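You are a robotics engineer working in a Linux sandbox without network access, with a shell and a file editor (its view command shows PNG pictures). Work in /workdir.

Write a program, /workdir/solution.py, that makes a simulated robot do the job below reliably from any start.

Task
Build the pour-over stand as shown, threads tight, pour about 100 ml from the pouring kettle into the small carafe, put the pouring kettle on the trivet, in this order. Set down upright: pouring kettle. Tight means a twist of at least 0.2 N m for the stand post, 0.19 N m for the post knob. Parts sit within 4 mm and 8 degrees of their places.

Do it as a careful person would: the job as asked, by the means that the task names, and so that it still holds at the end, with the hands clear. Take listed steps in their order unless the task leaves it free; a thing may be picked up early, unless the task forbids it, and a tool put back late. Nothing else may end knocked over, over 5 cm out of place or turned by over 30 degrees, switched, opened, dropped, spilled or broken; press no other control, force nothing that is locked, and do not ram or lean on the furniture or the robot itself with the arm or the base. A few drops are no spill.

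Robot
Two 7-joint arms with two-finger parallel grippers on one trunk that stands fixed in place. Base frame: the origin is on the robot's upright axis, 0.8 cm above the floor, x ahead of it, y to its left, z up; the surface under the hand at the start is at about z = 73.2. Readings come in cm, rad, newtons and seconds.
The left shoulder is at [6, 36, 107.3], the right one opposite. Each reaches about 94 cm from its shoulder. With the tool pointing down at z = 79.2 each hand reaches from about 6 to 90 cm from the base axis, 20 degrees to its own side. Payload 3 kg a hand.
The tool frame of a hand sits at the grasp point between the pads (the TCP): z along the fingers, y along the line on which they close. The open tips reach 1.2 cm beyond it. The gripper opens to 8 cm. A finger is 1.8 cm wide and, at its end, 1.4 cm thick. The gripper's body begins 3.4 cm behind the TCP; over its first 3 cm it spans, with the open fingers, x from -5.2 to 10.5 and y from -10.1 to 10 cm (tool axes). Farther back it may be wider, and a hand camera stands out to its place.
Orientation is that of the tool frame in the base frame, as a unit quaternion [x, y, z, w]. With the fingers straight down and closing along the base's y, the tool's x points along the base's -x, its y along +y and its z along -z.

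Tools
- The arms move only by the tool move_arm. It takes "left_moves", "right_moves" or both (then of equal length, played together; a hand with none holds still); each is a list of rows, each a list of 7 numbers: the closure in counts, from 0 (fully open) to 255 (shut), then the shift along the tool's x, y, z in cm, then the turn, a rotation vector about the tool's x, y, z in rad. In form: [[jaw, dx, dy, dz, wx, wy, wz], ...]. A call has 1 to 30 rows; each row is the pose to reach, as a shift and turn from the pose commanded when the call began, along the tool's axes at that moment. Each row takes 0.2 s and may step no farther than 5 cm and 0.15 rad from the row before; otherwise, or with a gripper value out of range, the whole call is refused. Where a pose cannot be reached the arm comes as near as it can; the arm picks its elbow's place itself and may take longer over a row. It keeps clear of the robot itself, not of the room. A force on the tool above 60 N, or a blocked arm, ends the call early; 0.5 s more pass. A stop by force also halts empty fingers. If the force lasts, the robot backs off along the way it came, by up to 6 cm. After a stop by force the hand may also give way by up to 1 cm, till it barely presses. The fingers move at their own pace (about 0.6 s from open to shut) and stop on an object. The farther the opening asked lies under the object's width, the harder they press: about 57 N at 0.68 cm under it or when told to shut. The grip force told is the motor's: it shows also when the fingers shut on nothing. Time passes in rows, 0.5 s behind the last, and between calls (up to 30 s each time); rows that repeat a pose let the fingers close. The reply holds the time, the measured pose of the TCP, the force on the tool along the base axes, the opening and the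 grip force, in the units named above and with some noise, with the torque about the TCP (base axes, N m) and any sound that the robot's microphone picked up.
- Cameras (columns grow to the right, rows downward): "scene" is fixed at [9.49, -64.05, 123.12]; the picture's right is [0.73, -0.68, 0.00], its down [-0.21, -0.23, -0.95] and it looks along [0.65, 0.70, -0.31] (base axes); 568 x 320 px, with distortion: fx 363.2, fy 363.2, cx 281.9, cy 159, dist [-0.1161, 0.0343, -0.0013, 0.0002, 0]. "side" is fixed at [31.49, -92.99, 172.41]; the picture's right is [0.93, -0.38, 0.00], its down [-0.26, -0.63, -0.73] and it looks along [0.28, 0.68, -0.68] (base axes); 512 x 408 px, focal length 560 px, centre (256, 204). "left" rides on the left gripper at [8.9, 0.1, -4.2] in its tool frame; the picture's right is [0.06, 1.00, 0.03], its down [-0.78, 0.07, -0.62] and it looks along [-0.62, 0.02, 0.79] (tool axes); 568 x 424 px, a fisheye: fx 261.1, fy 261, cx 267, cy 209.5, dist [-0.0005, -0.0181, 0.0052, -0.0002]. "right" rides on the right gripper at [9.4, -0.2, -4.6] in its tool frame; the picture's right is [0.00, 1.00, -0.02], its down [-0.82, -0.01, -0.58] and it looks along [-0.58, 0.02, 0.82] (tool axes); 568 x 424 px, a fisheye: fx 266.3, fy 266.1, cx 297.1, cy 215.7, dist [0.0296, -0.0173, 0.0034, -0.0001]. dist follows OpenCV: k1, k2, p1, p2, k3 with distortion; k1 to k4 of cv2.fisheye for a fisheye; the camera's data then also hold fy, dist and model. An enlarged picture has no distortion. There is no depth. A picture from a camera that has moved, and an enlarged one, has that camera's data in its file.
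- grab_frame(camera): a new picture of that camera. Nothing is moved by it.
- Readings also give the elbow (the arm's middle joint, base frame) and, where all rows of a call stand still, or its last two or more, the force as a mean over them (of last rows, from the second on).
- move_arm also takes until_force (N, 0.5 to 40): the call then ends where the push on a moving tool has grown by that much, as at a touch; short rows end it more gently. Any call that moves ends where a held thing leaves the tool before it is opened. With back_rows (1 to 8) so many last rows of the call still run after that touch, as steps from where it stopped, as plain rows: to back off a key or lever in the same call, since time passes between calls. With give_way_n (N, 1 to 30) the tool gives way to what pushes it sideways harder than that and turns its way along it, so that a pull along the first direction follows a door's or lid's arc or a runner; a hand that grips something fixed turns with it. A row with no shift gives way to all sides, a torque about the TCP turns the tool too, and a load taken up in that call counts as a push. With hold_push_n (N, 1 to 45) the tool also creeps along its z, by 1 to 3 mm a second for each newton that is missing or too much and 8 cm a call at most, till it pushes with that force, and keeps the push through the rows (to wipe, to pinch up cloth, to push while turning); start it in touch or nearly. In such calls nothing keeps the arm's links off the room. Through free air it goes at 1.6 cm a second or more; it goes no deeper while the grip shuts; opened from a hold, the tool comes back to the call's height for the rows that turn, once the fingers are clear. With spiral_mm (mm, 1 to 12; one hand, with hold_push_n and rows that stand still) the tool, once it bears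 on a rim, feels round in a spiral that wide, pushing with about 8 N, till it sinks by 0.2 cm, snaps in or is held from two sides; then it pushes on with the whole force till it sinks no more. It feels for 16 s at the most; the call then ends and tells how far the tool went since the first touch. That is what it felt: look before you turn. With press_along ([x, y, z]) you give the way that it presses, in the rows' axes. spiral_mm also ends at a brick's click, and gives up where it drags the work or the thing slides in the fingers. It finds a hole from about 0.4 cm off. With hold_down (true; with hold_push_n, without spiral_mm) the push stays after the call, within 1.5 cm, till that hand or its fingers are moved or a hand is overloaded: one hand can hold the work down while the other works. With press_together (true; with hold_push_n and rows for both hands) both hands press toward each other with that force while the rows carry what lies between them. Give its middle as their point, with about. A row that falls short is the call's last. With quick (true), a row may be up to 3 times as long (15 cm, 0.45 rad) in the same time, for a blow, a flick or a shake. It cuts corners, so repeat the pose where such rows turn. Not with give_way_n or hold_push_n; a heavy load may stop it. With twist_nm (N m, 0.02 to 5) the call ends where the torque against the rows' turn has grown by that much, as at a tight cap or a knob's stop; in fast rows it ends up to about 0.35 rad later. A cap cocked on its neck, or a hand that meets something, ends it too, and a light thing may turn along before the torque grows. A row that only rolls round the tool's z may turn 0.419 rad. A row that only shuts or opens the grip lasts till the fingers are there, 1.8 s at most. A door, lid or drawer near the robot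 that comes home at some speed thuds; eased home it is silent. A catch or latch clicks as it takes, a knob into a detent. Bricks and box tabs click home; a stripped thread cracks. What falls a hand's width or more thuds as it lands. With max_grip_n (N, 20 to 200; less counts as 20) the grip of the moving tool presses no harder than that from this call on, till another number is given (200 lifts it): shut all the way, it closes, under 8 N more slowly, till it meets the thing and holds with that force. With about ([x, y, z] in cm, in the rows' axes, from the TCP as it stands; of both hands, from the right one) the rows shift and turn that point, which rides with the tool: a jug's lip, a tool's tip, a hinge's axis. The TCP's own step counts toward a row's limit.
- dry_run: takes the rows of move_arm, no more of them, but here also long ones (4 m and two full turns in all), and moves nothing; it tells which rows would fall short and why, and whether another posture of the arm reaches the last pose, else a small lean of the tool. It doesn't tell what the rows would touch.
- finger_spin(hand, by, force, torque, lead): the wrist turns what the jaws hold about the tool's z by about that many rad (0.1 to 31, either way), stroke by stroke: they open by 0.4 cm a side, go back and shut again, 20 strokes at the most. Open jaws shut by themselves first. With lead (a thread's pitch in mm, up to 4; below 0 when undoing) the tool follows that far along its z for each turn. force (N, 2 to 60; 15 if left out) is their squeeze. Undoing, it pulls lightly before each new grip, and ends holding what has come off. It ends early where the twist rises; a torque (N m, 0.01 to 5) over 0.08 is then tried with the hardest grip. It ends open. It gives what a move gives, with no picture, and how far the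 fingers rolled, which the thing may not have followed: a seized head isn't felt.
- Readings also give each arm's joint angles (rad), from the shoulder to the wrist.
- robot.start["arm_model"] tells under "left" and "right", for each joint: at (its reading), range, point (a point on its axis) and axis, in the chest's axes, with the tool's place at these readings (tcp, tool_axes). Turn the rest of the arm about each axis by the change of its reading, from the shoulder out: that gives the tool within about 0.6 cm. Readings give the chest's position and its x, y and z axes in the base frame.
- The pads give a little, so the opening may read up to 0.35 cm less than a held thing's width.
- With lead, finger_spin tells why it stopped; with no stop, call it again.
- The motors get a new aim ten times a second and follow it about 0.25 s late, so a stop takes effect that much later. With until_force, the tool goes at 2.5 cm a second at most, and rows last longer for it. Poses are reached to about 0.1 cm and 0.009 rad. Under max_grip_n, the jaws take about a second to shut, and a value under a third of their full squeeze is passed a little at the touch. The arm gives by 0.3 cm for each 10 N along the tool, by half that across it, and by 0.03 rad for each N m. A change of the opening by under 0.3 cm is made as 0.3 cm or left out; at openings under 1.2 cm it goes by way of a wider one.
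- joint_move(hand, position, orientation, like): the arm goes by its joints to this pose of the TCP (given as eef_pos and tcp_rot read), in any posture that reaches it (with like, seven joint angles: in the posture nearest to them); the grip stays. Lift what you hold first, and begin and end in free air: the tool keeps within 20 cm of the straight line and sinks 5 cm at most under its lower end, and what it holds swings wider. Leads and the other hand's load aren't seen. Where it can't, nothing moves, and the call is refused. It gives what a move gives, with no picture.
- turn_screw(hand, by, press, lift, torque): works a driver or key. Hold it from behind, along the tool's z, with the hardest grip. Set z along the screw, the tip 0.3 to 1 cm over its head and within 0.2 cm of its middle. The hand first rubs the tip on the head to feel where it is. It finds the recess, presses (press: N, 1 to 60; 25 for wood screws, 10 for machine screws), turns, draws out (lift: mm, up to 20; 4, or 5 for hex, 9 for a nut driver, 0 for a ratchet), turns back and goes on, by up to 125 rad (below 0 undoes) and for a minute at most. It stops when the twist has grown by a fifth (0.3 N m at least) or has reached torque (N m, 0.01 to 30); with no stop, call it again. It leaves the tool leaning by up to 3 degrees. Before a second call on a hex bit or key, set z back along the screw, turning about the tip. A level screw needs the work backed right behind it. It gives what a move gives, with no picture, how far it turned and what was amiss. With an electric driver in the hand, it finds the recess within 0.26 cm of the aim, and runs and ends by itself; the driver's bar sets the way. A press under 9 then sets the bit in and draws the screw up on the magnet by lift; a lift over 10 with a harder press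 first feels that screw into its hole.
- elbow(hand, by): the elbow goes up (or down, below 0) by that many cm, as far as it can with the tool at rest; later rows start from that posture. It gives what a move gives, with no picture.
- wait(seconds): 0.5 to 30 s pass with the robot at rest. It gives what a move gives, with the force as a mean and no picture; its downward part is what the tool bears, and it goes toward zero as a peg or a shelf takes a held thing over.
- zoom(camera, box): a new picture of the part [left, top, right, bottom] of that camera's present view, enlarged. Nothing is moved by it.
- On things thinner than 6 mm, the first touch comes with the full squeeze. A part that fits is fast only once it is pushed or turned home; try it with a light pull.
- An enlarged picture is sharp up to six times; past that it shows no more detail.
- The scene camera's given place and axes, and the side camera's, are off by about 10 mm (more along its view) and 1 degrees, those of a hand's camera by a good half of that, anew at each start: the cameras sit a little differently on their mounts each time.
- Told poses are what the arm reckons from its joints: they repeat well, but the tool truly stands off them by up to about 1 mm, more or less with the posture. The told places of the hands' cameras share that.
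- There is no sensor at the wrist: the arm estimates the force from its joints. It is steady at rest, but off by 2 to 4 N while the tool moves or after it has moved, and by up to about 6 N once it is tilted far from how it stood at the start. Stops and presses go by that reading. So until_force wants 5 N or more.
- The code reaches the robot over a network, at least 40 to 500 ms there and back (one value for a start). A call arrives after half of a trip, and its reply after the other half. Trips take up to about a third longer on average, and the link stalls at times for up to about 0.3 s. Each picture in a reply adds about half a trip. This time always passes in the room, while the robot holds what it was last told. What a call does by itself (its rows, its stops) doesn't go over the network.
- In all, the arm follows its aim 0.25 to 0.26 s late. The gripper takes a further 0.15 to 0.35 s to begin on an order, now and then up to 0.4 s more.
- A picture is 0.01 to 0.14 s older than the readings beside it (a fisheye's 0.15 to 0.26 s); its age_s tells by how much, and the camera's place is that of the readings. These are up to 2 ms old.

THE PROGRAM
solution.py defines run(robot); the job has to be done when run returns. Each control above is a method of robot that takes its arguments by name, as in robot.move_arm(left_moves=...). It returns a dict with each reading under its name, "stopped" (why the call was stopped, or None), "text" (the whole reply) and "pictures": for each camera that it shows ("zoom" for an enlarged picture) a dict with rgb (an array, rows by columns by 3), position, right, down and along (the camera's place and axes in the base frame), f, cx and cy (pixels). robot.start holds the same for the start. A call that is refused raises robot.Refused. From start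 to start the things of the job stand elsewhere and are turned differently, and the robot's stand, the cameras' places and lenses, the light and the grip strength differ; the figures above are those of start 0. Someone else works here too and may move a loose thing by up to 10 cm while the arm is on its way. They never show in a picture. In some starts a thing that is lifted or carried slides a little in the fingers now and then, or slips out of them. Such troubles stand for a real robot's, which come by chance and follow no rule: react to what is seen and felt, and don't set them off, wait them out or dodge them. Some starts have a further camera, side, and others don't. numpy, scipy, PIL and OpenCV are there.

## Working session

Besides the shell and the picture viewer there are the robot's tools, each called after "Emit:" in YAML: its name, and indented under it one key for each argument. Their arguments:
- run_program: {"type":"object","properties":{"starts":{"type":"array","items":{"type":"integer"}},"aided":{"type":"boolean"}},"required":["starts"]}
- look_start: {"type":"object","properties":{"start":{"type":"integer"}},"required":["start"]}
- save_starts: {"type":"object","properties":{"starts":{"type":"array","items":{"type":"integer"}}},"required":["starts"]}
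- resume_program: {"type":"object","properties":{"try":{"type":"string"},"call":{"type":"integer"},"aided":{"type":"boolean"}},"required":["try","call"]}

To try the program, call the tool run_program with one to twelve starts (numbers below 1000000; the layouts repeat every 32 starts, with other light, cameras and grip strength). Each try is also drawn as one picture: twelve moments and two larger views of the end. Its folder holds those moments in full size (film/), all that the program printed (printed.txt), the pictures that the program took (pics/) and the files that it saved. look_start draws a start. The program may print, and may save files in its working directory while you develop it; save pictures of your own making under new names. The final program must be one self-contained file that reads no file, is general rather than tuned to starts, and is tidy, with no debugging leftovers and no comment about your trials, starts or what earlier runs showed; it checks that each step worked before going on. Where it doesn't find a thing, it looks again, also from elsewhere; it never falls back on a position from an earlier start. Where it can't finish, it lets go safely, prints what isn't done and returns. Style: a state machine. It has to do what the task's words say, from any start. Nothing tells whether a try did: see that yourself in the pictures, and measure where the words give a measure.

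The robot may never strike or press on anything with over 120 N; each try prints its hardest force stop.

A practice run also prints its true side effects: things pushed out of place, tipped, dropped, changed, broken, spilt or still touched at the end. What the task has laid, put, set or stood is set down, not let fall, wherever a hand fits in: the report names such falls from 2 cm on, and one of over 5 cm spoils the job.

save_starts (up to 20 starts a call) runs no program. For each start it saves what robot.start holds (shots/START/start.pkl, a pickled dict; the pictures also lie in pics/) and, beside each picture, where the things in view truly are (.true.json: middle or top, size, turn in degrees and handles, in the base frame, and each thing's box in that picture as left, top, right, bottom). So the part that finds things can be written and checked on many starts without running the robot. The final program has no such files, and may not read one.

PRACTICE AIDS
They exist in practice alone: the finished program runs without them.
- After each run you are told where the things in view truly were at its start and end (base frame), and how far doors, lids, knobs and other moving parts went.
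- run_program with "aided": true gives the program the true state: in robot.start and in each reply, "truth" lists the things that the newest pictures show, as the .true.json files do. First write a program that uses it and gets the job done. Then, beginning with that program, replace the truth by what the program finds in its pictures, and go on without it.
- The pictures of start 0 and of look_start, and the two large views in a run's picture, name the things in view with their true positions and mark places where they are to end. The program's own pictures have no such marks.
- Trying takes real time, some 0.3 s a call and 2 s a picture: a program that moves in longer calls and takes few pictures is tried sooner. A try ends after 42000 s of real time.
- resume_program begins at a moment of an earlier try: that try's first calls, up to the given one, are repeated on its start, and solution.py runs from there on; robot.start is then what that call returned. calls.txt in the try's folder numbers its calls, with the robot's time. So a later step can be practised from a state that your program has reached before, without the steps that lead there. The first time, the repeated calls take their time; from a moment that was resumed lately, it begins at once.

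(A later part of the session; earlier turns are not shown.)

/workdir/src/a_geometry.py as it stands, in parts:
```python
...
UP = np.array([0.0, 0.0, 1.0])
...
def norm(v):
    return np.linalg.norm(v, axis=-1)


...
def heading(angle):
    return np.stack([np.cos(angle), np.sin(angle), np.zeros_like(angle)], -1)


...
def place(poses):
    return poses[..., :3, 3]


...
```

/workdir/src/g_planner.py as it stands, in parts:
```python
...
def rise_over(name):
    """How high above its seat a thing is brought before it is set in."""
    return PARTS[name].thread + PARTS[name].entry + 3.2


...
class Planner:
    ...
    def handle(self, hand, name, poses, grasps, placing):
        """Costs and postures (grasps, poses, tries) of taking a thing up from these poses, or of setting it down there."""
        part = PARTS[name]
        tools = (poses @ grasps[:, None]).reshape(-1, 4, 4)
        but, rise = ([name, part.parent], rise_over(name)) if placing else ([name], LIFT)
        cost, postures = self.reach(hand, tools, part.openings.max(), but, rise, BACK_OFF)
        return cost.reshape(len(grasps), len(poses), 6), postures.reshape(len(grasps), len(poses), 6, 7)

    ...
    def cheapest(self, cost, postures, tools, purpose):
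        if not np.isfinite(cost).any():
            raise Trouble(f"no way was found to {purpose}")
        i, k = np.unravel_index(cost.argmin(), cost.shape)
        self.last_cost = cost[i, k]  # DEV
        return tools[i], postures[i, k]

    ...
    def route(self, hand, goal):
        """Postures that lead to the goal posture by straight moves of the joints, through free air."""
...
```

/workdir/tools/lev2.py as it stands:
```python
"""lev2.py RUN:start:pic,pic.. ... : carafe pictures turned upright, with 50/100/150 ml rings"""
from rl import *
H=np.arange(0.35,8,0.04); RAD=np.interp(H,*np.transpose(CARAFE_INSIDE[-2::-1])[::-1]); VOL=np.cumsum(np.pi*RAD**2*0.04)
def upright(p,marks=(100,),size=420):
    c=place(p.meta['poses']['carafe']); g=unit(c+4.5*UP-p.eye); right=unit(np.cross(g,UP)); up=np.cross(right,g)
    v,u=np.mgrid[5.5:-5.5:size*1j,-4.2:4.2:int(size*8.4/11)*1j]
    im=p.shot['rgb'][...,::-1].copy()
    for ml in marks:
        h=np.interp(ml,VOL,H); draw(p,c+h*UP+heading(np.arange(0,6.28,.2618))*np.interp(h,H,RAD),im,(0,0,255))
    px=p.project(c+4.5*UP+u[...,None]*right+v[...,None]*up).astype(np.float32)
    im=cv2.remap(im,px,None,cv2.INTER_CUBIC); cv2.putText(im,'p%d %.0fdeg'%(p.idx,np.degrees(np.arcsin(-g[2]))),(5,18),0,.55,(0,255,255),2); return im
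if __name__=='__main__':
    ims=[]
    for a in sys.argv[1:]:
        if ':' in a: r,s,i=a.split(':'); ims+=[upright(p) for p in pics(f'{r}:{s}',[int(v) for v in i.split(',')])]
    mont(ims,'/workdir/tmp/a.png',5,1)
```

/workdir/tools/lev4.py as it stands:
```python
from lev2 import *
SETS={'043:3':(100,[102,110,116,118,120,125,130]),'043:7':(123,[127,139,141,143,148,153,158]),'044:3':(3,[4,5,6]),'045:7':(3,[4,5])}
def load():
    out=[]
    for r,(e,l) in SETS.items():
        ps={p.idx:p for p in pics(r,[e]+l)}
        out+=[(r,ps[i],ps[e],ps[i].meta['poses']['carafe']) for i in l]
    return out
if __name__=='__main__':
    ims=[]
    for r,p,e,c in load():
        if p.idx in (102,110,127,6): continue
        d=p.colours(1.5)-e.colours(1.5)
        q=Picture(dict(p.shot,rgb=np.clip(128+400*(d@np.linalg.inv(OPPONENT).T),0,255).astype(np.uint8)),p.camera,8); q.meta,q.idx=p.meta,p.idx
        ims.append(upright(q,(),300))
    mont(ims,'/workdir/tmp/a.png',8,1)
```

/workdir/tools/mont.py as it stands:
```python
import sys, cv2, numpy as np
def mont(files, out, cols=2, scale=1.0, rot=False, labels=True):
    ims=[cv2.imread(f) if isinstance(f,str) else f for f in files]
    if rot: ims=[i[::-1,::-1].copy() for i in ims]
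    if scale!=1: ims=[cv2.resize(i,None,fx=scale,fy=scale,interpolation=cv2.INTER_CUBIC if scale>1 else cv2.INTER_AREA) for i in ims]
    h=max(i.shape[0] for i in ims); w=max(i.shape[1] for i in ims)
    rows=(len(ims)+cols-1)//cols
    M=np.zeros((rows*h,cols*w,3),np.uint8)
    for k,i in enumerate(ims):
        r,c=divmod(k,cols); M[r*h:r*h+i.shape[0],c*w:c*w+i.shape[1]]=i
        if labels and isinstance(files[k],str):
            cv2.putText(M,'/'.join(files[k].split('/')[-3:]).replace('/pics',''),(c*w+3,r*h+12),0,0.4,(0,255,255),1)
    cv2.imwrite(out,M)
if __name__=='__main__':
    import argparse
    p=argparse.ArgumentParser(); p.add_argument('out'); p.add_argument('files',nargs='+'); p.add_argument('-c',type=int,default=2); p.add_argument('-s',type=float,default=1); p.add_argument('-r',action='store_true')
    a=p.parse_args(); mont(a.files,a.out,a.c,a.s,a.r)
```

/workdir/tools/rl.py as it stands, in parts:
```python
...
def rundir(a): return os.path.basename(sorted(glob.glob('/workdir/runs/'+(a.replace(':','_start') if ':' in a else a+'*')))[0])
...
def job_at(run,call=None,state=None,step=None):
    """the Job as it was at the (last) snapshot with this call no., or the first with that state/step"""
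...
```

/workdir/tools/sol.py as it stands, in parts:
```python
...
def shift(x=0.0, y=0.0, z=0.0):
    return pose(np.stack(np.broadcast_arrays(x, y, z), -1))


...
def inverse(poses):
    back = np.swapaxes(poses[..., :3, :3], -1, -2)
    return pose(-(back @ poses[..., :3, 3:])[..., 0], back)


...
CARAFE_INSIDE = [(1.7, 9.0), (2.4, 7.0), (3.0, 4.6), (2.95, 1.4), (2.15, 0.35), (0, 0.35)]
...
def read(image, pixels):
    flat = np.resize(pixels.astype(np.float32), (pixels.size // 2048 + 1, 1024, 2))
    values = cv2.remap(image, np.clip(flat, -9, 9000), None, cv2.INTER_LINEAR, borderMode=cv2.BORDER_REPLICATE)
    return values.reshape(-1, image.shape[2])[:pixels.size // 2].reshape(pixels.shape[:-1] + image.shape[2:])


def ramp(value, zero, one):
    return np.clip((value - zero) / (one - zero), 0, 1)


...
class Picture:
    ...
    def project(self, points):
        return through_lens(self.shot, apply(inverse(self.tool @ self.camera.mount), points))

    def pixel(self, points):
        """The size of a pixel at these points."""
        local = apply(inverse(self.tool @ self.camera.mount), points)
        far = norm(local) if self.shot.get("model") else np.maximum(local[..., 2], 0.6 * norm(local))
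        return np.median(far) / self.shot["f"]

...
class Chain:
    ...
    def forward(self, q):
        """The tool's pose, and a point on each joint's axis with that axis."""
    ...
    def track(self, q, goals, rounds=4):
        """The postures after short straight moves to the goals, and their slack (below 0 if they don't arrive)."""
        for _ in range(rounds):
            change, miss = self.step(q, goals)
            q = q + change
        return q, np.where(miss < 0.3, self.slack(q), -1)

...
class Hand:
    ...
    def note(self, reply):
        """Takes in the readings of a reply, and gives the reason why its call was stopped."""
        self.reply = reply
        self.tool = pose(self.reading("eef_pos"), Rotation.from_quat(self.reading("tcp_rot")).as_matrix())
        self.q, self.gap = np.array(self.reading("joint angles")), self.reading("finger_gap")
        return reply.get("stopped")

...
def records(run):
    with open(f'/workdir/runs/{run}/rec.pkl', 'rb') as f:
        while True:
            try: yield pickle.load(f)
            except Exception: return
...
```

View /workdir/tmp/a.png

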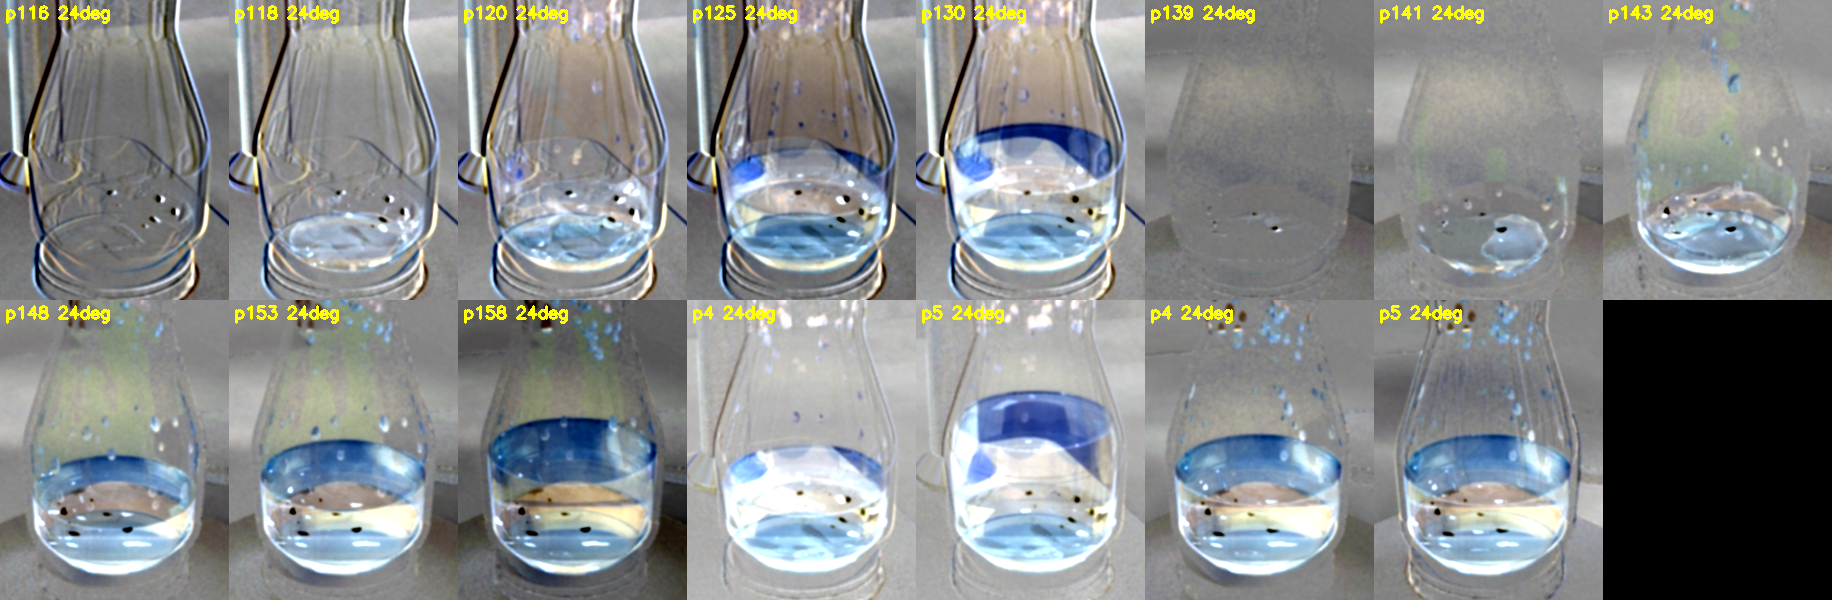

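```bash
cd /workdir/tools && cat > lev5.py <<'E'
from lev4 import *
def water_level(now, empty):
    heights = np.arange(0.35, 8, 0.04)
    radii = np.interp(heights, *np.transpose(CARAFE_INSIDE[-2::-1])[::-1])
    def samples(picture, carafe):
        away = place(carafe) - picture.eye
        ways = heading(np.arctan2(away[1], away[0]) + np.linspace(-1.0, 1.0, 31))
        arcs = place(carafe) + UP * heights[:, None, None] + ways * radii[:, None, None]
        floor = place(carafe) + UP * heights[0] + np.r_[ways, -ways] * np.linspace(0.5, 1.7, 4)[:, None, None]
        colours = picture.colours(0.04 / picture.pixel(arcs))
        under, over, floor = (read(colours, picture.project(points)) for points in (arcs - 0.11 * UP, arcs + 0.11 * UP, floor))
        return under - over, np.median(floor, (0, 1)) - np.median(over[120:], (0, 1))
    (edge, floor), (old_edge, old_floor) = samples(*now), samples(*empty)
    e = edge - old_edge
    old = ndimage.maximum_filter1d(norm(old_edge), 5, 0)
    s = 0.6 * abs(e[..., 0]) - e[..., 1] - e[..., 2] - 0.3 * old
    merit = ndimage.gaussian_filter1d((ramp(s, 0.02, 0.09)*.7+.3*ramp(s,.02,.4)).mean(1), 1.5)
    above = np.r_[np.maximum.accumulate(merit[::-1])[::-1][10:], np.zeros(10)]
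    k = np.argmax(merit - above)
    return np.cumsum(np.pi * radii ** 2 * 0.04), merit, k, above, floor - old_floor
from scipy import ndimage
if __name__=='__main__':
  for r,p,e,c in load():
    v,m,k,ab,fl=water_level((p,c),(e,c)); pk=[j for j in range(1,len(m)-1) if m[j]>=m[j-1] and m[j]>m[j+1] and m[j]>.15]
    print(r,p.idx,'best %.0f %.2f %.2f'%(v[k],m[k],ab[k]),fl,'%.2f'%(fl@[1,-1,-1]),*['%.0f:%.2f'%(v[j],m[j]) for j in pk])
E
python lev5.py; head -12 ../src/a_geometry.py
```

```text
043:3 102 best 168 0.00 0.00 [0. 0. 0.] -0.00
043:3 110 best 172 0.00 0.00 [-0.    0.01 -0.  ] -0.01
043:3 116 best 172 0.01 0.00 [-0.01  0.   -0.01] -0.01
043:3 118 best 6 0.48 0.05 [ 0.07 -0.03 -0.07] 0.16 6:0.48
043:3 120 best 6 0.59 0.20 [ 0.02 -0.09 -0.12] 0.23 6:0.59 35:0.20
043:3 125 best 75 0.63 0.15 [ 0.02 -0.14 -0.19] 0.34 6:0.69 32:0.27 75:0.63
043:3 130 best 103 0.89 0.07 [ 0.01 -0.14 -0.19] 0.34 6:0.62 13:0.18 19:0.21 103:0.89
043:7 127 best 2 0.01 0.00 [-0.01 -0.   -0.01] -0.01
043:7 139 best 3 0.05 0.00 [-0.03 -0.01 -0.02] -0.01
043:7 141 best 6 0.18 0.06 [-0.02 -0.04 -0.07] 0.09 6:0.18
043:7 143 best 7 0.58 0.12 [ 0.01 -0.06 -0.11] 0.19 7:0.58
043:7 148 best 65 0.78 0.12 [ 0.09 -0.07 -0.13] 0.29 7:0.62 65:0.78
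043:7 153 best 84 0.89 0.10 [ 0.1  -0.07 -0.12] 0.29 7:0.46 57:0.24 84:0.89
043:7 158 best 112 0.88 0.08 [ 0.1  -0.07 -0.12] 0.29 7:0.44 13:0.37 112:0.88
044:3 4 best 77 0.65 0.05 [ 0.02 -0.11 -0.15] 0.28 6:0.67 12:0.23 33:0.32 77:0.65
044:3 5 best 143 0.86 0.04 [ 0.02 -0.11 -0.15] 0.27 6:0.61 17:0.22 79:0.15 129:0.39 143:0.86
044:3 6 best 143 0.84 0.04 [ 0.08 -0.1  -0.13] 0.31 6:0.60 17:0.22 79:0.15 129:0.39 143:0.84
045:7 4 best 91 0.88 0.06 [ 0.15 -0.09 -0.09] 0.33 7:0.39 15:0.26 60:0.20 91:0.88
045:7 5 best 91 0.86 0.06 [ 0.18 -0.09 -0.08] 0.34 7:0.42 16:0.23 61:0.21 91:0.86
from contextlib import suppress
from copy import copy
from dataclasses import dataclass
from enum import Enum
from itertools import combinations
from typing import NamedTuple

import cv2
import numpy as np
from scipy import ndimage
from scipy.sparse import csgraph
from scipy.spatial.transform import Rotation
```

```bash
cd /workdir && sed -n '262,290p' runs/043_start7/log.txt | cut -c1-150; grep -n "def pouring" -A14 src/g_planner.py; grep -n "def level_view" -A18 src/g_planner.py; grep -n "def backstop" -A22 src/g_planner.py; grep -n "MOST_TILT" src/*.py
```

```text
    hold p138 kettle by=[ 0.02 -0.02 -0.01] rot=[-0.11  0.02 -0.04] like=1.39 k=0 err=[-0.05  0.01 -0.19]
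    pour p139 tilt=23.78 poured=0.0 ml=12.29 likely=0.01 merit=0.01
    hold p140 kettle by=[-0.04  0.01  0.02] rot=[-0.12  0.16 -0.04] like=1.35 k=0 err=[-0.01 -0.02 -0.25]
    pour p141 tilt=26.36 poured=0.0 ml=15.03 likely=0.01 merit=0.04
    hold p142 kettle by=[-0.   -0.01  0.  ] rot=[-0.09  0.01 -0.07] like=1.34 k=0 err=[-0.04  0.01 -0.24]
    pour p143 tilt=28.93 poured=12.0 ml=18.99 likely=0.23 merit=0.23
    hold p144 kettle by=[-0.04  0.02  0.02] rot=[-0.01  0.04 -0.06] like=1.3 k=0 err=[-0.08  0.05 -0.25]
    hold p145 kettle by=[-0.02  0.02  0.01] rot=[-0.02 -0.02  0.09] like=1.28 k=0 err=[-0.05  0.04 -0.29]
    hold p146 kettle by=[-0.01  0.02  0.01] rot=[-0.01  0.07  0.07] like=1.25 k=0 err=[-0.06  0.05 -0.32]
    hold p147 kettle by=[-0.01  0.02  0.01] rot=[-0.03  0.1   0.1 ] like=1.17 k=0 err=[-0.06  0.06 -0.34]
    pour p148 tilt=31.51 poured=64.08 ml=64.08 likely=0.41 merit=0.43
    hold p149 kettle by=[ 0.12 -0.11 -0.19] rot=[-0.1   0.87 -0.1 ] like=1.11 k=4 err=[-0.04 -0.08 -0.17]
    hold p150 kettle by=[ 0.01 -0.01  0.07] rot=[-0.04 -0.31 -0.08] like=1.29 k=0 err=[-0.05 -0.01 -0.22]
    hold p151 kettle by=[-0.   -0.02  0.04] rot=[-0.03 -0.3  -0.21] like=1.29 k=0 err=[-0.07 -0.01 -0.22]
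    hold p152 kettle by=[-0.   -0.01  0.02] rot=[-0.01 -0.19 -0.14] like=1.27 k=0 err=[-0.06 -0.   -0.22]
    pour p153 tilt=34.09 poured=83.05 ml=83.05 likely=0.71 merit=0.71
    hold p154 kettle by=[-0.   -0.03  0.01] rot=[ 0.02 -0.17 -0.19] like=1.14 k=0 err=[-0.07 -0.01 -0.21]
    hold p155 kettle by=[-0.    0.02  0.01] rot=[ 0.03 -0.08  0.08] like=1.28 k=0 err=[-0.08 -0.05 -0.16]
    hold p156 kettle by=[-0.    0.02  0.  ] rot=[0.02 0.14 0.08] like=1.33 k=0 err=[-0.08 -0.06 -0.17]
    hold p157 kettle by=[ 0.    0.02 -0.  ] rot=[-0.01  0.07  0.12] like=1.36 k=0 err=[-0.08 -0.05 -0.18]
    pour p158 tilt=35.42 poured=111.18 ml=111.18 likely=0.7 merit=0.7
Traceback (most recent call last):
  File "solution.py", line 1922, in run
    try: job.run(); print('poured %.0f' % job.poured, 'cpu %.0f' % time.process_time())
         ~~~~~~~^^
  File "solution.py", line 1448, in run
    self.state = self.advance()
                 ~~~~~~~~~~~~^^
  File "solution.py", line 1910, in traced
117:    def pouring(self, yaws, tilt):
118-        """The kettle's poses at this tilt, with the spout's tip as low over the dripper's middle as it can be."""
119-        tilted = turn(y=tilt) @ pose(-SPOUT_TIP)
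120-        points = apply(tilted, self.scene.shapes["kettle"].hull)
121-        height = max(0.9 - points[norm(points[:, :2]) < 5.3, 2].min(), 2.0)
122-        return pose(place(self.scene.seat("dripper")) + UP * (DRIPPER_TOP + height)) @ turn(z=yaws) @ tilted
123-
124-    def level_ways(self, hand, postures, starts, grasps, goals, pour, extra=0.0):
125-        """The best way to carry the kettle upright from one of the starts to one of the goals, and to pour or let go.
126-        Gives its cost, the numbers of its start and goal, and the tool's poses up to a place over the goal."""
127-        s, g, long_way = (v.ravel() for v in np.mgrid[:len(starts), :len(goals), :2])
128-        swing = wrap(yaw_of(goals[g]) - yaw_of(starts[s]))
129-        swing -= 2 * np.pi * np.sign(swing) * long_way
130-        s, g, swing = s[abs(swing) < 4.5], g[abs(swing) < 4.5], swing[abs(swing) < 4.5]
131-        first = shift(z=np.maximum(self.scene.table + LIFT - starts[s, 2, 3], 0)) @ starts[s] @ grasps[s]
285:    def level_view(self, hand, yaw):
286-        """The pose and posture in which a hand watches the carafe while the other one pours."""
287-        pourer = self.other(hand)
288-        coming = [pourer.q]
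289-        for tilt in np.linspace(0, MOST_TILT + 0.1, 4)[1:]:
290-            coming.append(pourer.chain.track(coming[-1][None], self.pouring([yaw], tilt) @ inverse(pourer.hold))[0][0])
291-        middle = place(self.scene.poses["carafe"]) + 4 * UP
292-        return Planner(self.scene, self.hands, coming[2:]).viewpoint(hand, middle, [27, 36], [17, 25], (), self.scene.built[:3])
293-
294-    def backstop(self, hand):
295-        """A pose in which shut fingers bar the brass arm's ring from turning, clear of the other hand as it spins."""
296-        bearing, slope, roll = (np.radians(v.ravel()) for v in np.meshgrid(range(75, 136, 15), [3, 15, 27], range(-90, 91, 30)))
297-        tools, ahead = frame(0 * UP, slanting(bearing, slope), -UP) @ turn(z=roll), heading(bearing)
298-        corners = apply(tools, [(x, y, 1.2) for x in (-0.7, 0.7) for y in (-1.3, 1.3)])
299-        tools = self.scene.seat("brass arm") @ pose(
300-            [SPAN, 0, 0.3] - ahead * (3.0 + np.sum(corners * ahead[:, None], -1).max(1))[:, None]
301-            - UP * corners[..., 2].mean(1)[:, None] * 0.5) @ tools
302-        balls = np.r_[PALM, HAND_BULK[:3]]
303-        middles = apply(inverse(self.other(hand).tool) @ tools, balls[:, :3])
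294:    def backstop(self, hand):
295-        """A pose in which shut fingers bar the brass arm's ring from turning, clear of the other hand as it spins."""
296-        bearing, slope, roll = (np.radians(v.ravel()) for v in np.meshgrid(range(75, 136, 15), [3, 15, 27], range(-90, 91, 30)))
297-        tools, ahead = frame(0 * UP, slanting(bearing, slope), -UP) @ turn(z=roll), heading(bearing)
298-        corners = apply(tools, [(x, y, 1.2) for x in (-0.7, 0.7) for y in (-1.3, 1.3)])
299-        tools = self.scene.seat("brass arm") @ pose(
300-            [SPAN, 0, 0.3] - ahead * (3.0 + np.sum(corners * ahead[:, None], -1).max(1))[:, None]
301-            - UP * corners[..., 2].mean(1)[:, None] * 0.5) @ tools
302-        balls = np.r_[PALM, HAND_BULK[:3]]
303-        middles = apply(inverse(self.other(hand).tool) @ tools, balls[:, :3])
304-        swept = (np.maximum(norm(middles[..., :2]) - 11.2, middles[..., 2] + 2.2) - balls[:, 3]).min(1)
305-        cost, postures = self.reach(hand, tools, 0, ["brass arm"], back=BACK_OFF, alone=False)
306-        cost += (strain(swept + 1, 1) + abs(bearing - 1.77) + 0.5 * abs(roll))[:, None] + self.detour(hand, cost, postures)
307-        return self.cheapest(cost, postures, tools, "steady the brass arm")
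308-
309-    def route(self, hand, goal):
310-        """Postures that lead to the goal posture by straight moves of the joints, through free air."""
311-        chain, ends = hand.chain, np.array([hand.q, goal])
312-        tools = chain.forward(ends)[0]
313-        inward = unit(([25, 0, 0] + 0.5 * chain.points[0] - place(tools)) * [1, 1, 0])
314-        nodes = [ends, [(turned, -0.3, 0, 1.8, 0, 1.5, ends[:, 6].mean()) for turned in (-0.5, 0, 0.5)]]
315-        for offset in (UP + 0.1 * inward, UP + inward, 0.3 * UP + inward, 0.5 * UP - tools[:, :3, 2]):
316-            q = ends
src/g_planner.py:6:BACK_OFF, LIFT, CARRY_HEIGHT, MOST_TILT = 7.0, 4.0, 24.5, np.radians(44)
src/g_planner.py:143:            tail = [self.pouring(yaw_of(goals[g]), tilt) @ grasps[s] for tilt in np.linspace(0, MOST_TILT, 6)[1:]]
src/g_planner.py:289:        for tilt in np.linspace(0, MOST_TILT + 0.1, 4)[1:]:
src/h_job.py:284:            if self.tilt > MOST_TILT + 0.1:
```

```bash
cd /workdir && cat src/f_scene.py; sed -n '1,22p' src/c_things.py; grep -n "^class Part" -A70 src/c_things.py
```

```text
from e_kinematics import *


# ---------------------------------------------------------------- where things are

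LYING_POST = shift(-9, 0, 1.9) @ turn(y=np.radians(93))
COUNTER = [((8, 4.9, -80), (70, 200, 16.9)), ((5.5, 8.5, -80), (8, 200, 13)), ((36, 4.9, 0), (70, 200, 38))]
LOOSE = ["kettle", "trivet", "dripper", "brass arm", "post", "cork pad", "carafe", "knob"]


def wedge_distance(points, right_end, left_end):
    """Distance from a leaflet that leans back from its front edge at x = 0."""
    x, y, z = np.moveaxis(points, -1, 0)
    return np.max([0.47 * z - 0.88 * x, z - 26.5, right_end - y, y - left_end], 0)


class Scene:
    """The poses of the room and of the things that rest in it."""

    def __init__(self):
        self.shapes, self.poses, self.built = build_shapes(), {}, ["base"]
        self.clutter = np.zeros((0, 3))

    @property
    def table(self):
        return self.poses["room"][2, 3]

    def solids(self, *but):
        return [(self.shapes[name], at) for name, at in self.poses.items()
                if name not in but and isinstance(self.shapes[name], Shape)]

    def move(self, name, at):
        """Sets a thing's pose; all that is built goes along with a part of the stand."""
        for other in self.built if name in self.built else ():
            if other != name:
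                self.poses[other] = at @ inverse(self.poses[name]) @ self.poses[other]
        self.poses[name] = at

    def seat(self, name):
        return self.poses[PARTS[name].parent] @ PARTS[name].seat

    def add_to_stand(self, name):
        if name != "kettle":
            self.poses[name], self.built = self.seat(name), list(dict.fromkeys([*self.built, name]))

    def clearance(self, middles, radii, but=()):
        """For each set of balls (sets, balls, 3), the least distance from the furniture and the things, up to 5 cm."""
        room = apply(inverse(self.poses["room"]), middles)
        beside_leaflet = apply(inverse(self.poses["room"]) @ self.poses["leaflet"], [0, -21, 0])[1]
        least = np.min([*(box_distance(room, *box) for box in COUNTER), 68 - room[..., 0],
                        wedge_distance(room - [40, 0, 0], -200, beside_leaflet),
                        wedge_distance(apply(inverse(self.poses["leaflet"]), middles), -21, 21)], 0)
        least = np.minimum((least - radii).min(1) - 0.5, 5)
        low, high = middles.min(1), middles.max(1)
        for shape, at in self.solids(*but):
            near = box_distance(apply(at, shape.middle), low, high) < shape.radius + np.max(radii) + least
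            gaps = shape.distance(apply(inverse(at), middles[near])) - radii
            least[near] = np.minimum(least[near], gaps.min(1))
        return least

    def free_places(self, name):
        """Poses on the bare table in which a thing can be put down for a while: (places, turns, 4, 4)."""
        spots = apply(self.poses["room"], np.mgrid[4:32:1.5, -70:-6:1.5, 0:1].reshape(3, -1).T)
        room = np.minimum(apply(inverse(self.poses["room"]), spots)[:, 0] + 3, 11)
        room = np.minimum(room, -2 - apply(inverse(self.poses["room"]), spots)[:, 1])
        for points in [apply(at, other.hull) for other, at in self.solids(name)] + [self.clutter]:
            room = np.minimum(room, norm(spots[:, None, :2] - points[:, :2]).min(1, initial=11))
        merit, chosen = np.where(room > 3.5, room - 0.1 * norm(spots[:, :2] - [56, 0]), -np.inf), []
        while len(chosen) < 6 and np.isfinite(merit.max()):
            chosen.append(spots[merit.argmax()])
            merit[norm(spots - chosen[-1]) < 10] = -np.inf
        spots, is_round = pose(np.reshape(chosen, (-1, 1, 3))), PARTS[name].round
        rests = all_round(1 if is_round else 12) @ shift(-self.shapes[name].middle[0])
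        if abs(self.poses.get(name, np.eye(4))[2, 2]) < 0.5:
            rests = np.concatenate([rests, all_round(8) @ LYING_POST])
        poses = (spots @ rests).reshape(-1, 4, 4)
        return poses[[self.stands_free(name, at) for at in poses], None] @ all_round(12 if is_round else 1)

    def stands_free(self, name, at):
        """Whether the thing would be clear of all others, with its foot on the bare table."""
        hull = apply(at, self.shapes[name].hull)
        foot = hull[hull[:, 2] < self.table + 0.8]
        return (norm(foot[:, None, :2] - self.clutter[:, :2]).min(initial=9) > 1 and self.clearance(hull[None], 0, [name])[0] > 1.5
                and np.all(apply(inverse(self.poses["room"]), foot)[:, :2] * [1, -1] > 1))

    def foreseen(self, name):
        """The scene as it will be when it is this thing's turn."""
        later = self.without()
        for other in list(PARTS)[:list(PARTS).index(name)]:
            later.poses[other] = later.seat(other)
        later.built = ["base", *list(PARTS)[:list(PARTS).index(name)]]
        return later

    def without(self, *names):
        scene = copy(self)
        scene.poses = {name: at for name, at in self.poses.items() if name not in names}
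        return scene

    def note_clutter(self, pictures):
        """Marks where the table is covered by something that is no thing of the job."""
        spots = apply(self.poses["room"], np.mgrid[1.5:38, -80:-1.5, 0:1].reshape(3, -1).T)
        votes = np.zeros(len(spots))
        for picture in pictures:
            seen = in_sight(picture, spots, self.solids()) & (self.clearance(spots[:, None], 0) > 1.5)
            if seen.any():
                votes[seen] += 0.4 - picture.tones(spots[seen])[:, WARM]
        self.clutter = spots[votes > 0.5]

    def overlaps(self, name, at, but):
        points = apply(at, self.shapes[name].hull)
        return np.mean(self.clearance(points[:, None], 0, [*but, *self.built * (name in self.built)]) < 0.25) > 0.05

    def is_seated(self, name):
        """Whether a thing is in its place, or on its thread over it."""
        off, middle = inverse(self.seat(name)) @ self.poses[name], self.shapes[name].middle * UP
        aside, leeway = apply(off, middle) - middle, {"kettle": 0.8, "dripper": 0.7}.get(name, 0.4)
        return bool(norm(aside[:2]) < leeway and abs(aside[2]) < PARTS[name].thread + 0.5 and off[2, 2] > np.cos(0.12)
                    and (name != "brass arm" or abs(yaw_of(off)) < 0.06))

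    def likeness(self, name, at, pictures, covers):
        """How well the pictures bear the pose out, with 1 for just well enough; None if it is out of sight."""
        shares = support(self.shapes[name], at, pictures, covers)
        if shares is None:
            return None
        return shares[0] / 0.45 if name == "carafe" else shares[0] * ramp(shares[1], -0.5, 0.3) / 0.66

    def refit(self, name, at, pictures, covers, reaches=(0.8, 0.4, 0.2, 0.12)):
        """A resting thing's pose, made to fit the pictures."""
        lying = abs(at[2, 2]) < 0.9
        turns = lying or name in ("base", "kettle") or (name == "brass arm" and name not in self.built)
        axes = frame(apply(at, self.shapes[name].middle), UP, at[:3, 2 if lying else 0])
        on_thread = name in ("post", "knob") and name not in self.built and at[2, 3] > self.table + 1
        freedom = (2, 2, 0.3 * (lying or on_thread), 0, 0.05 * lying, 0.2 * turns)
        return fit(self.shapes[name], at, pictures, freedom, covers, axes, reaches)

    def search(self, names, pictures, middle, span, least=1.15):
        """Looks for the things within the span of a point and at their seats. Gives those that it doesn't find."""
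        for picture in pictures:
            picture.gauge(apply(self.poses["room"], np.mgrid[2:38, -70:-2, 0:1].reshape(3, -1).T))
        sweep, missing = Sweep(pictures, middle - span, middle + span, self.table), list(names)
        for name in names:
            covers = self.solids(*(other for other in missing if other != "base" or name == "base"))
            turns = np.arange(60) * np.pi / 30
            rests = [(np.eye(4), turns if name in ("base", "kettle", "brass arm") else np.zeros(1))]
            rests += [(LYING_POST, turns)] * (name == "post")
            found = [self.refit(name, at, pictures, covers) for rest in rests for at in sweep.find(self.shapes[name], *rest, 6)]
            found = [at for at in found if not self.overlaps(name, at, missing)]
            if name in PARTS and PARTS[name].parent in self.built:
                found += [fit(self.shapes[name], at, pictures, (0.5, 0.5, 0.5, 0.05, 0.05, 0.2 * (name == "brass arm")), covers)
                          for at in shift(z=[0, PARTS[name].thread + PARTS[name].entry]) @ self.seat(name)]
            merit = [self.likeness(name, at, pictures, covers) or 0 for at in found]
            dev("search", name=name, merit=sorted(merit)[:-4:-1])  # DEV
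            if max(merit, default=0) >= least:
                self.move(name, found[np.argmax(merit)])
                missing.remove(name)
                hull = apply(self.poses[name], self.shapes[name].hull)
                self.clutter = self.clutter[norm(self.clutter[:, None, :2] - hull[:, :2]).min(1) > 1.5]
        return missing

    def find_room(self, pictures, middle):
        """Finds the base near a point at about the table's height, then the table's corner and the leaflet behind the base."""
        for picture in pictures:
            picture.gauge(middle + np.mgrid[-12:16, -25:15, 0:1].reshape(3, -1).T)

        def best_fit(name, poses, least):
            poses = [fit(self.shapes[name], at, pictures, (3, 3, name == "base", 0, 0, 0.15), reaches=(1.8, 0.9, 0.5, 0.3))
                     for at in poses]
            merit = [self.likeness(name, at, pictures, ()) or 0 for at in poses]
            dev("room", name=name, merit=merit)  # DEV
            if max(merit) < least:
                raise Trouble(f"the {name} was not found")
            return poses[np.argmax(merit)]

        def swept(name, near, span, yaws):
            return Sweep(pictures, near - span, near + span, near[2], 0.8, 1.1).find(self.shapes[name], np.eye(4), yaws, 4)

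        base = best_fit("base", swept("base", middle, 48, np.arange(48) * np.pi / 24), 0.9)
        room = best_fit("room", swept("room", place(base), 70, np.arange(-0.5, 0.5, 0.035)), 0.9)
        behind, aside, yaw = np.mgrid[14:30, -20:21, -0.45:0.46:0.05].reshape(3, -1)
        tries = pose(place(base), room[:3, :3]) @ shift(behind, aside) @ turn(z=yaw)
        points, tangents, _ = (v[::3] for v in self.shapes["leaflet"].edges)
        points, tangents = apply(tries, points), apply(pose(rotation=tries[:, :3, :3]), tangents)
        score = sum((picture.edginess(points, tangents, 1.1) * picture.shows(points)).sum(1) for picture in pictures)
        self.poses = {"base": base, "room": room, "leaflet": best_fit("leaflet", tries[np.argsort(-score)[:4]], 0.7)}

    def refit_room(self, pictures):
        for name in ("room", "leaflet"):
            self.poses[name][2, 3] = self.poses["base"][2, 3]
            self.poses[name] = fit(self.shapes[name], self.poses[name], pictures, (1, 1, 0, 0, 0, 0.03), reaches=(1, 0.5))
from b_shapes import *


# ---------------------------------------------------------------- the things of the job, each with its foot at z = 0

PLAIN, BLACK, WHITE, WOOD, WARM, GREEN, GLASS = range(7)

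BASE_TOP, RECESS_FLOOR, STUD_TOP, STUD_X, RECESS_X = 1.8, 1.4, 3.0, -6.25, 3.05
SPAN = RECESS_X - STUD_X
THREAD_LEAD, DRIPPER_TOP = 0.15, 7.1
PAD_FLOOR, POST_SHOULDER, POST_TOP, ARM_TOP, HUB_TOP, FLANGE, TRIVET_TOP = 1.0, 14.8, 17.9, 1.0, 2.0, 2.0, 0.8
CARAFE_INSIDE = [(1.7, 9.0), (2.4, 7.0), (3.0, 4.6), (2.95, 1.4), (2.15, 0.35), (0, 0.35)]
KETTLE_INSIDE = [(3.1, 10.0), (4.0, 0.9), (3.9, 0.3), (0, 0.3)]
HANDLE = frame([-8.8, 0, 2.25], [1.15, 0, 6.15], [1, 0, 0])
SPOUT = [(4.0, 1.6, 0.55), (4.9, 1.65, 0.55), (5.6, 2.1, 0.55), (6.2, 3.1, 0.53), (6.75, 4.8, 0.5), (7.15, 6.5, 0.48),
         (7.6, 7.9, 0.46), (8.3, 8.95, 0.44), (9.1, 9.42, 0.43), (9.8, 9.45, 0.42), (10.7, 9.15, 0.4)]
FINGER_EDGES = np.array([[(0.873, 0.943, -0.35), (0.873, 0.943, 0.85)], [(0.883, 1.432, -0.35), (0.883, 1.432, 0.8)],
                         [(0.712, 0.3, 1.215), (0.712, 1.2, 1.215)], [(-0.813, 0.2, -0.455), (-0.813, 0.75, -0.455)],
                         [(0.975, 1.644, -0.7), (0.975, 2.487, -2.0)], [(1.038, 2.526, -2.3), (1.038, 2.526, -3.1)],
                         [(-0.942, 0.889, -0.6), (-0.942, 1.369, -1.5)], [(1.405, -1.0, -3.321), (1.405, 0.8, -3.321)]])


72:class Part:
73-    """Where a thing goes and how it is held: pinches for each width, of which the very first is the best."""
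74-    parent: str
75-    seat: np.ndarray
76-    entry: float
77-    play: float
78-    holds: dict
79-    thread: float = 0.0
80-    grip: float = 200.0
81-    round: bool = True
82-
83-    def __post_init__(self):
84-        self.grasps = np.concatenate([grasps for group in self.holds.values() for grasps in group])
85-        self.widths = np.repeat(list(self.holds), [sum(map(len, group)) for group in self.holds.values()])
86-        self.openings = np.minimum(self.widths + self.play, 8)
87-        self.for_seat = np.arange(len(self.grasps)) < (1 if self.thread else np.sum(self.widths == self.widths[0]))
88-
89-
90-PARTS = {
91-    "cork pad": Part("base", shift(RECESS_X, 0, RECESS_FLOOR), entry=0.4, play=1.7, grip=40, holds={
92-        5.85: [pinches(UP, [0, 15, 30, 45], 0.85, 0.5)]}),
93-    "carafe": Part("cork pad", shift(z=PAD_FLOOR), entry=0.5, play=3.1, grip=40, holds={
94-        4.3: [pinches(9.6 * UP, [0, 15], 0.2), pinches(9.6 * UP, [30, 50, 70], 0.7)]}),
95-    "post": Part("base", shift(STUD_X, 0, BASE_TOP), entry=0.6, play=1.5, thread=0.6, holds={
96-        2.1: [pinches(14.9 * UP, [0])[:1]]
97-        + [pinches(z * UP, [45, 60, 75, 90, 110, 130], 0.2 + z / 30) for z in (3, 6.5, 10, 13.5)]}),
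98-    "brass arm": Part("post", shift(z=POST_SHOULDER), entry=3.1, play=1.65, round=False, holds={
99-        2.55: [turn(z=a) @ pinches(1.55 * UP, [0, -15, 15, -30, 30], 0.8, 0.5) for a in (0, -0.5, 0.5)]}),
100-    "knob": Part("brass arm", shift(z=HUB_TOP), entry=0.3, play=1.75, thread=0.8, holds={
101-        2.65: [pinches(0.75 * UP, [0, 15, 30, 45], 0.75, 0.7)]}),
102-    "dripper": Part("brass arm", shift(SPAN, 0, -1.3), entry=2.3, play=2.0, grip=40, holds={
103-        0.5: [shift(0, 3.95, 5.85) @ turn(x=-0.49) @ pinches(0 * UP, [0, -20, 20, -40, 40], 0, 0.3)]}),
104-    "kettle": Part("trivet", shift(z=TRIVET_TOP), entry=1.0, play=2.4, round=False, holds={
105-        2.0: [pinches([-8.0, 0, 6.5], [50, 70]), pinches([-7.9, 0, 7.1], [30, 10, -10], 0.3)]
106-        + [HANDLE @ turn(z=a) @ pinches(4.9 * UP, [15, 40], 0.3) for a in (-1.0, -0.5, 0.5, 1.0)],
107-        6.85: [turn(z=a) @ pinches(9.0 * UP, [0, -20, 20]) for a in (0, -0.8, 0.8)]}),
108-}
```

```bash
cd /workdir && for s in 0 3; do echo "== $s"; grep -E "stroke|screw|SCREW|Trouble|REFUSED|armyaw" runs/043_start$s/log.txt | cut -c1-135 | sed 's/ \+/ /g'; done
```

```text
== 0
Trouble in CHECK: the base is not where it was
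SCREW ['post'] right call 157 t 235.9 cpu 32 cost 0.8
 stroke p51 turned=3.14 dz=0.09 firm=False off=[ 0.24 -0.17 -0.02] force=[ 3.6 -4. 18. ] gap=2.08
 stroke p51 turned=3.48 dz=0.07 firm=False off=[ 0.17 -0.06 0.03] force=[ 0.7 -1.9 15.4] gap=2.08
 stroke p51 turned=3.48 dz=0.08 firm=False off=[ 0.24 -0.09 0.02] force=[ 1.9 -3.1 15.9] gap=2.08
 stroke p51 turned=3.49 dz=0.12 firm=False off=[ 0.18 -0.04 0.01] force=[-1.9 -5.2 17.9] gap=2.08
 stroke p51 turned=3.48 dz=0.11 firm=False off=[ 0.21 -0.07 -0.06] force=[ 4.9 1. 14.8] gap=2.11
 stroke p51 turned=3.47 dz=0.1 firm=False off=[0.24 0.04 0.02] force=[ 4.2 -2.8 15.6] gap=2.08
 stroke p51 turned=3.14 dz=0.11 firm=False off=[ 0.61 0.32 -0.04] force=[ 0.1 1.7 14.6] gap=2.11
 stroke p51 turned=0.35 dz=0.06 firm=False off=[ 0.51 0.47 -0.06] force=[ 0.6 0.9 15.5] gap=2.11
 stroke p51 turned=0.29 dz=0.52 firm=False off=[ 0.11 0.34 -0.56] force=[ 1.6 -0.1 0.7] gap=0.0
Trouble in SCREW: the fingers missed the thing to be screwed
SCREW ['post'] left call 234 t 409.9 cpu 36 cost 1.6
 stroke p55 turned=0.27 dz=0.03 firm=True off=[ 0.81 -0.13 -0.02] force=[-1.6 -1. 0.5] gap=2.08
 screw p55 spare=-6
 REFUSED joint_move it found no way there; nothing moved
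Trouble in CARRY: it found no way there; nothing moved
 REFUSED joint_move it found no way there; nothing moved
Trouble in CARRY: it found no way there; nothing moved
 REFUSED joint_move it found no way there; nothing moved
Trouble in CARRY: it found no way there; nothing moved
== 3
SCREW ['post'] left call 147 t 240.2 cpu 36 cost 0.8
 stroke p51 turned=1.72 dz=0.08 firm=False off=[ 0.16 -0.08 -0.07] force=[-5.4 0.9 15.5] gap=2.12
 stroke p51 turned=3.45 dz=0.17 firm=False off=[ 0.04 -0.06 -0.02] force=[-3.1 -2. 15.2] gap=2.09
 stroke p51 turned=3.46 dz=0.17 firm=False off=[ 0.01 -0.07 -0.1 ] force=[-7.9 -1.4 16.1] gap=2.12
 stroke p51 turned=3.47 dz=0.2 firm=False off=[ 0.06 -0.06 -0.04] force=[-7.9 1.1 16.4] gap=2.12
 stroke p51 turned=3.46 dz=0.19 firm=False off=[-0.02 -0.03 -0.12] force=[-6.8 -0.3 15.9] gap=2.12
 stroke p51 turned=3.44 dz=0.19 firm=False off=[ 0.03 -0.02 -0.1 ] force=[-7.6 0. 16.3] gap=2.12
 stroke p51 turned=3.44 dz=0.16 firm=False off=[ 0.12 -0. -0.03] force=[-2.6 0. 15.7] gap=2.12
 stroke p51 turned=1.15 dz=0.23 firm=False off=[ 0.26 -0.09 -0.12] force=[-3.3 -1.1 14.8] gap=2.14
 stroke p51 turned=0.37 dz=0.19 firm=False off=[ 0.04 -0.01 -0.2 ] force=[-5.4 2.9 14. ] gap=2.14
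 stroke p51 turned=0.5 dz=0.3 firm=True off=[ 0.12 0.09 -0.28] force=[-0.9 0.1 0.5] gap=2.12
 screw p51 spare=3
Trouble in AIM: the brass arm is not where it was
Trouble in AIM: the brass arm is not where it was
SCREW ['knob'] left call 290 t 522.5 cpu 46 cost 1.0
 stroke p81 turned=0.78 dz=0.25 firm=False off=[ 0.03 -0.15 -0.22] force=[ 0.9 -2.7 17.1] gap=2.55
 stroke p81 turned=3.54 dz=0.11 firm=False off=[-0.05 -0.15 0.01] force=[-4.6 -0.8 15.1] gap=2.53
 stroke p81 turned=3.55 dz=0.23 firm=False off=[-0.14 -0.15 -0.2 ] force=[-8.3 -1.9 16.4] gap=2.53
 stroke p81 turned=3.55 dz=0.23 firm=False off=[-0.08 -0.13 -0.16] force=[-9.2 -0.7 16.1] gap=2.53
 stroke p81 turned=3.55 dz=0.24 firm=False off=[-0. -0.1 -0.1] force=[-6.6 2.3 17.7] gap=2.53
 stroke p81 turned=3.56 dz=0.26 firm=False off=[ 0.01 -0.12 -0.15] force=[-6.1 1. 16.2] gap=2.53
 stroke p81 turned=3.54 dz=0.21 firm=False off=[-0. -0.12 -0.17] force=[-5.4 -0.4 16.5] gap=2.53
 stroke p81 turned=3.54 dz=0.23 firm=False off=[-0.02 -0.09 -0.15] force=[-9.1 -1.1 18.3] gap=2.53
 stroke p82 turned=3.54 dz=0.24 firm=False off=[-0.02 -0.07 -0.15] force=[-5. 1.7 16.4] gap=2.53
 stroke p83 turned=3.53 dz=0.23 firm=False off=[-0.02 -0.05 -0.14] force=[-5.8 -1.9 15.2] gap=2.53
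 stroke p84 turned=1.76 dz=0.24 firm=False off=[ 0.14 -0.08 -0.22] force=[-5.8 0.4 15.5] gap=2.53
 stroke p85 turned=0.49 dz=0.38 firm=True off=[ 0.29 0.13 -0.42] force=[-0.8 -0.7 0.3] gap=2.58
 screw p85 spare=3
 armyaw p86 rot=[ 0.01 -0.06 1.54]
```

```bash
cd /workdir && sed -n '309,345p' src/g_planner.py; grep -n -B8 -m1 "REFUSED" runs/043_start0/log.txt | cut -c1-140; cd tools; cat > /tmp/j.py <<'E'
import sys; sys.path.insert(0,'/workdir/tools')
from rl import *
job=job_at('043:0',state='CARRY',step='brass arm')
last=None
for r in records(rundir('043:0')):
    if r[0]=='call': last=r[3]
for h in job.hands: h.note(last); print(h.side,h.q,place(h.tool))
hand=job.hand; name=job.name
goals=job.planner.goals(name,False); grasp=inverse(hand.hold)
cost,postures=job.planner.handle(hand,name,goals,grasp[None],True)
goal,posture=job.planner.cheapest(cost[0],postures[0],goals,'x')
tool=shift(z=rise_over(name))@goal@grasp
g=hand.chain.track(posture[None],tool[None],6)[0][0]
print(hand.side); 
for q in job.planner.route(hand,g): print(q,place(hand.chain.forward(q[None])[0][0]))
o=job.helper; posture = np.array([0.55 * o.outward * o.chain.axes[0, 2], -0.5, 0, 1.8, 0, 1.7, np.clip(o.q[6], -2, 0.5)])
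print(o.side)
for q in job.planner.route(o,posture): print(q,place(o.chain.forward(q[None])[0][0]))
print(hand.chain.low,hand.chain.high)
E
python /tmp/j.py
```

```text
    def route(self, hand, goal):
        """Postures that lead to the goal posture by straight moves of the joints, through free air."""
        chain, ends = hand.chain, np.array([hand.q, goal])
        tools = chain.forward(ends)[0]
        inward = unit(([25, 0, 0] + 0.5 * chain.points[0] - place(tools)) * [1, 1, 0])
        nodes = [ends, [(turned, -0.3, 0, 1.8, 0, 1.5, ends[:, 6].mean()) for turned in (-0.5, 0, 0.5)]]
        for offset in (UP + 0.1 * inward, UP + inward, 0.3 * UP + inward, 0.5 * UP - tools[:, :3, 2]):
            q = ends
            for far in (6, 13, 20, 28):
                q, slack = chain.track(q, pose(unit(offset) * far) @ tools, 5)
                nodes.append(q[slack > 0.03])
        nodes.append(np.linspace(*ends, 60) + self.chance.normal(0, 0.4, (60, 7)))
        nodes = np.concatenate(nodes)

        def room(q):
            poses = chain.forward(q)[0]
            least = np.minimum(self.hand_room(poses, hand.gap), self.arm_room(hand, q))
            return np.minimum(least, self.load_room(hand.held, poses @ hand.hold)) if hand.held else least

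        def risk(a, b):
            length = abs(a - b) @ [70, 70, 50, 55, 25, 25, 12] + 1e-6
            q = a + (b - a) * np.linspace(0, 1, int(length / 3) + 3)[:, None]
            if room(q[2::4]).min() < -1:
                return np.inf
            free, low = room(q), ramp(chain.forward(q)[0][:, 2, 3] - self.scene.table, 16, 8)
            if free.min() < min(1.0, free[0] - 0.1, free[-1] - 0.1):
                return np.inf
            return length * np.mean(0.12 * np.maximum(3.5 - free, 0) ** 2 + 0.1 * low)

        nodes = nodes[(room(nodes) > 1.0) & (chain.slack(nodes) > 0.03) | (np.arange(len(nodes)) < 2)]
        cost, known = 1.2 + 2 * norm(nodes[:, None] - nodes), set()
        while True:
            before = csgraph.dijkstra(cost, indices=0, return_predecessors=True)[1]
            if before[1] < 0:
                raise Trouble(f"no free way was found for the {hand.side} arm")
            path = [1]
            while path[0]:
107-CHECK ['post'] left  call 244 t 427.2 cpu 36 cost 1.6
108-    measure p56 base by=[ 0.02 -0.83 -0.  ] like=1.34 err=[ 0.1  -0.03  0.02]
109-    check p56 post off=[ 0.06 -0.14 -0.  ] rot=[ 0.02 -0.1  -0.  ] like=1.37 err=[-0.05 -0.02  0.07]
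110-PLAN ['brass arm'] left  call 247 t 429.5 cpu 37 cost 0.8
111-PICK ['brass arm'] left  call 247 t 429.5 cpu 37 cost 1.8
112-    measure p58 brass arm by=[ 0.07 -0.03 -0.  ] like=1.45 err=[-0.01 -0.05  0.02]
113-CARRY ['brass arm'] left  call 256 t 448.4 cpu 38 cost 1.8
114-    hold p59 brass arm by=[ 0.03 -0.02  0.08] rot=[0.16 0.28 0.53] like=1.24 k=0 err=[ 0.01 -0.03  0.05]
115:    REFUSED joint_move it found no way there; nothing movedTraceback (most recent call last):
  File "/tmp/j.py", line 7, in <module>
    for h in job.hands: h.note(last); print(h.side,h.q,place(h.tool))
                        ~~~~~~^^^^^^
  File "/workdir/tools/sol.py", line 802, in note
    self.tool = pose(self.reading("eef_pos"), Rotation.from_quat(self.reading("tcp_rot")).as_matrix())
                     ~~~~~~~~~~~~^^^^^^^^^^^
  File "/workdir/tools/sol.py", line 807, in reading
    return self.reply[f"{self.side}_{name}"]
           ~~~~~~~~~~^^^^^^^^^^^^^^^^^^^^^^^
KeyError: 'left_eef_pos'
```

```bash
cd /workdir/tools; sed -i "s/if r\[0\]=='call': last=r\[3\]/if r[0]=='call' and 'left_eef_pos' in r[3]: last=r[3]/" /tmp/j.py; python /tmp/j.py; sed -n '345,360p' ../src/g_planner.py
```

```text
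left [ 0.8   0.47  0.23  1.09 -0.49  1.11 -1.98] [ 54.86 -24.18 127.94]
right [-0.53 -0.5  -0.01  1.8  -0.01  1.7   0.26] [ 38.82 -56.15 137.98]
left
[ 0.8   0.47  0.23  1.09 -0.49  1.11 -1.98] [ 54.82 -24.24 127.95]
[ 0.45  0.73  0.03  1.21 -0.02  1.19 -0.11] [72.87  2.23 98.5 ]
right
[-0.53 -0.5  -0.01  1.8  -0.01  1.7   0.26] [ 38.81 -56.13 137.98]
[-0.55 -0.5   0.    1.8   0.    1.7   0.26] [ 38.83 -56.14 137.96]
[-2.86 -1.73 -2.86  0.1  -2.86 -0.58 -3.65] [2.86 1.73 2.86 3.04 2.86 3.12 2.08]
            while path[0]:
                path.insert(0, before[path[0]])
            unknown = [(a, b) for a, b in zip(path, path[1:]) if (a, b) not in known]
            if not unknown:
                return nodes[path]
            for a, b in unknown:
                cost[a, b] += risk(nodes[a], nodes[b])
                known.add((a, b))
```

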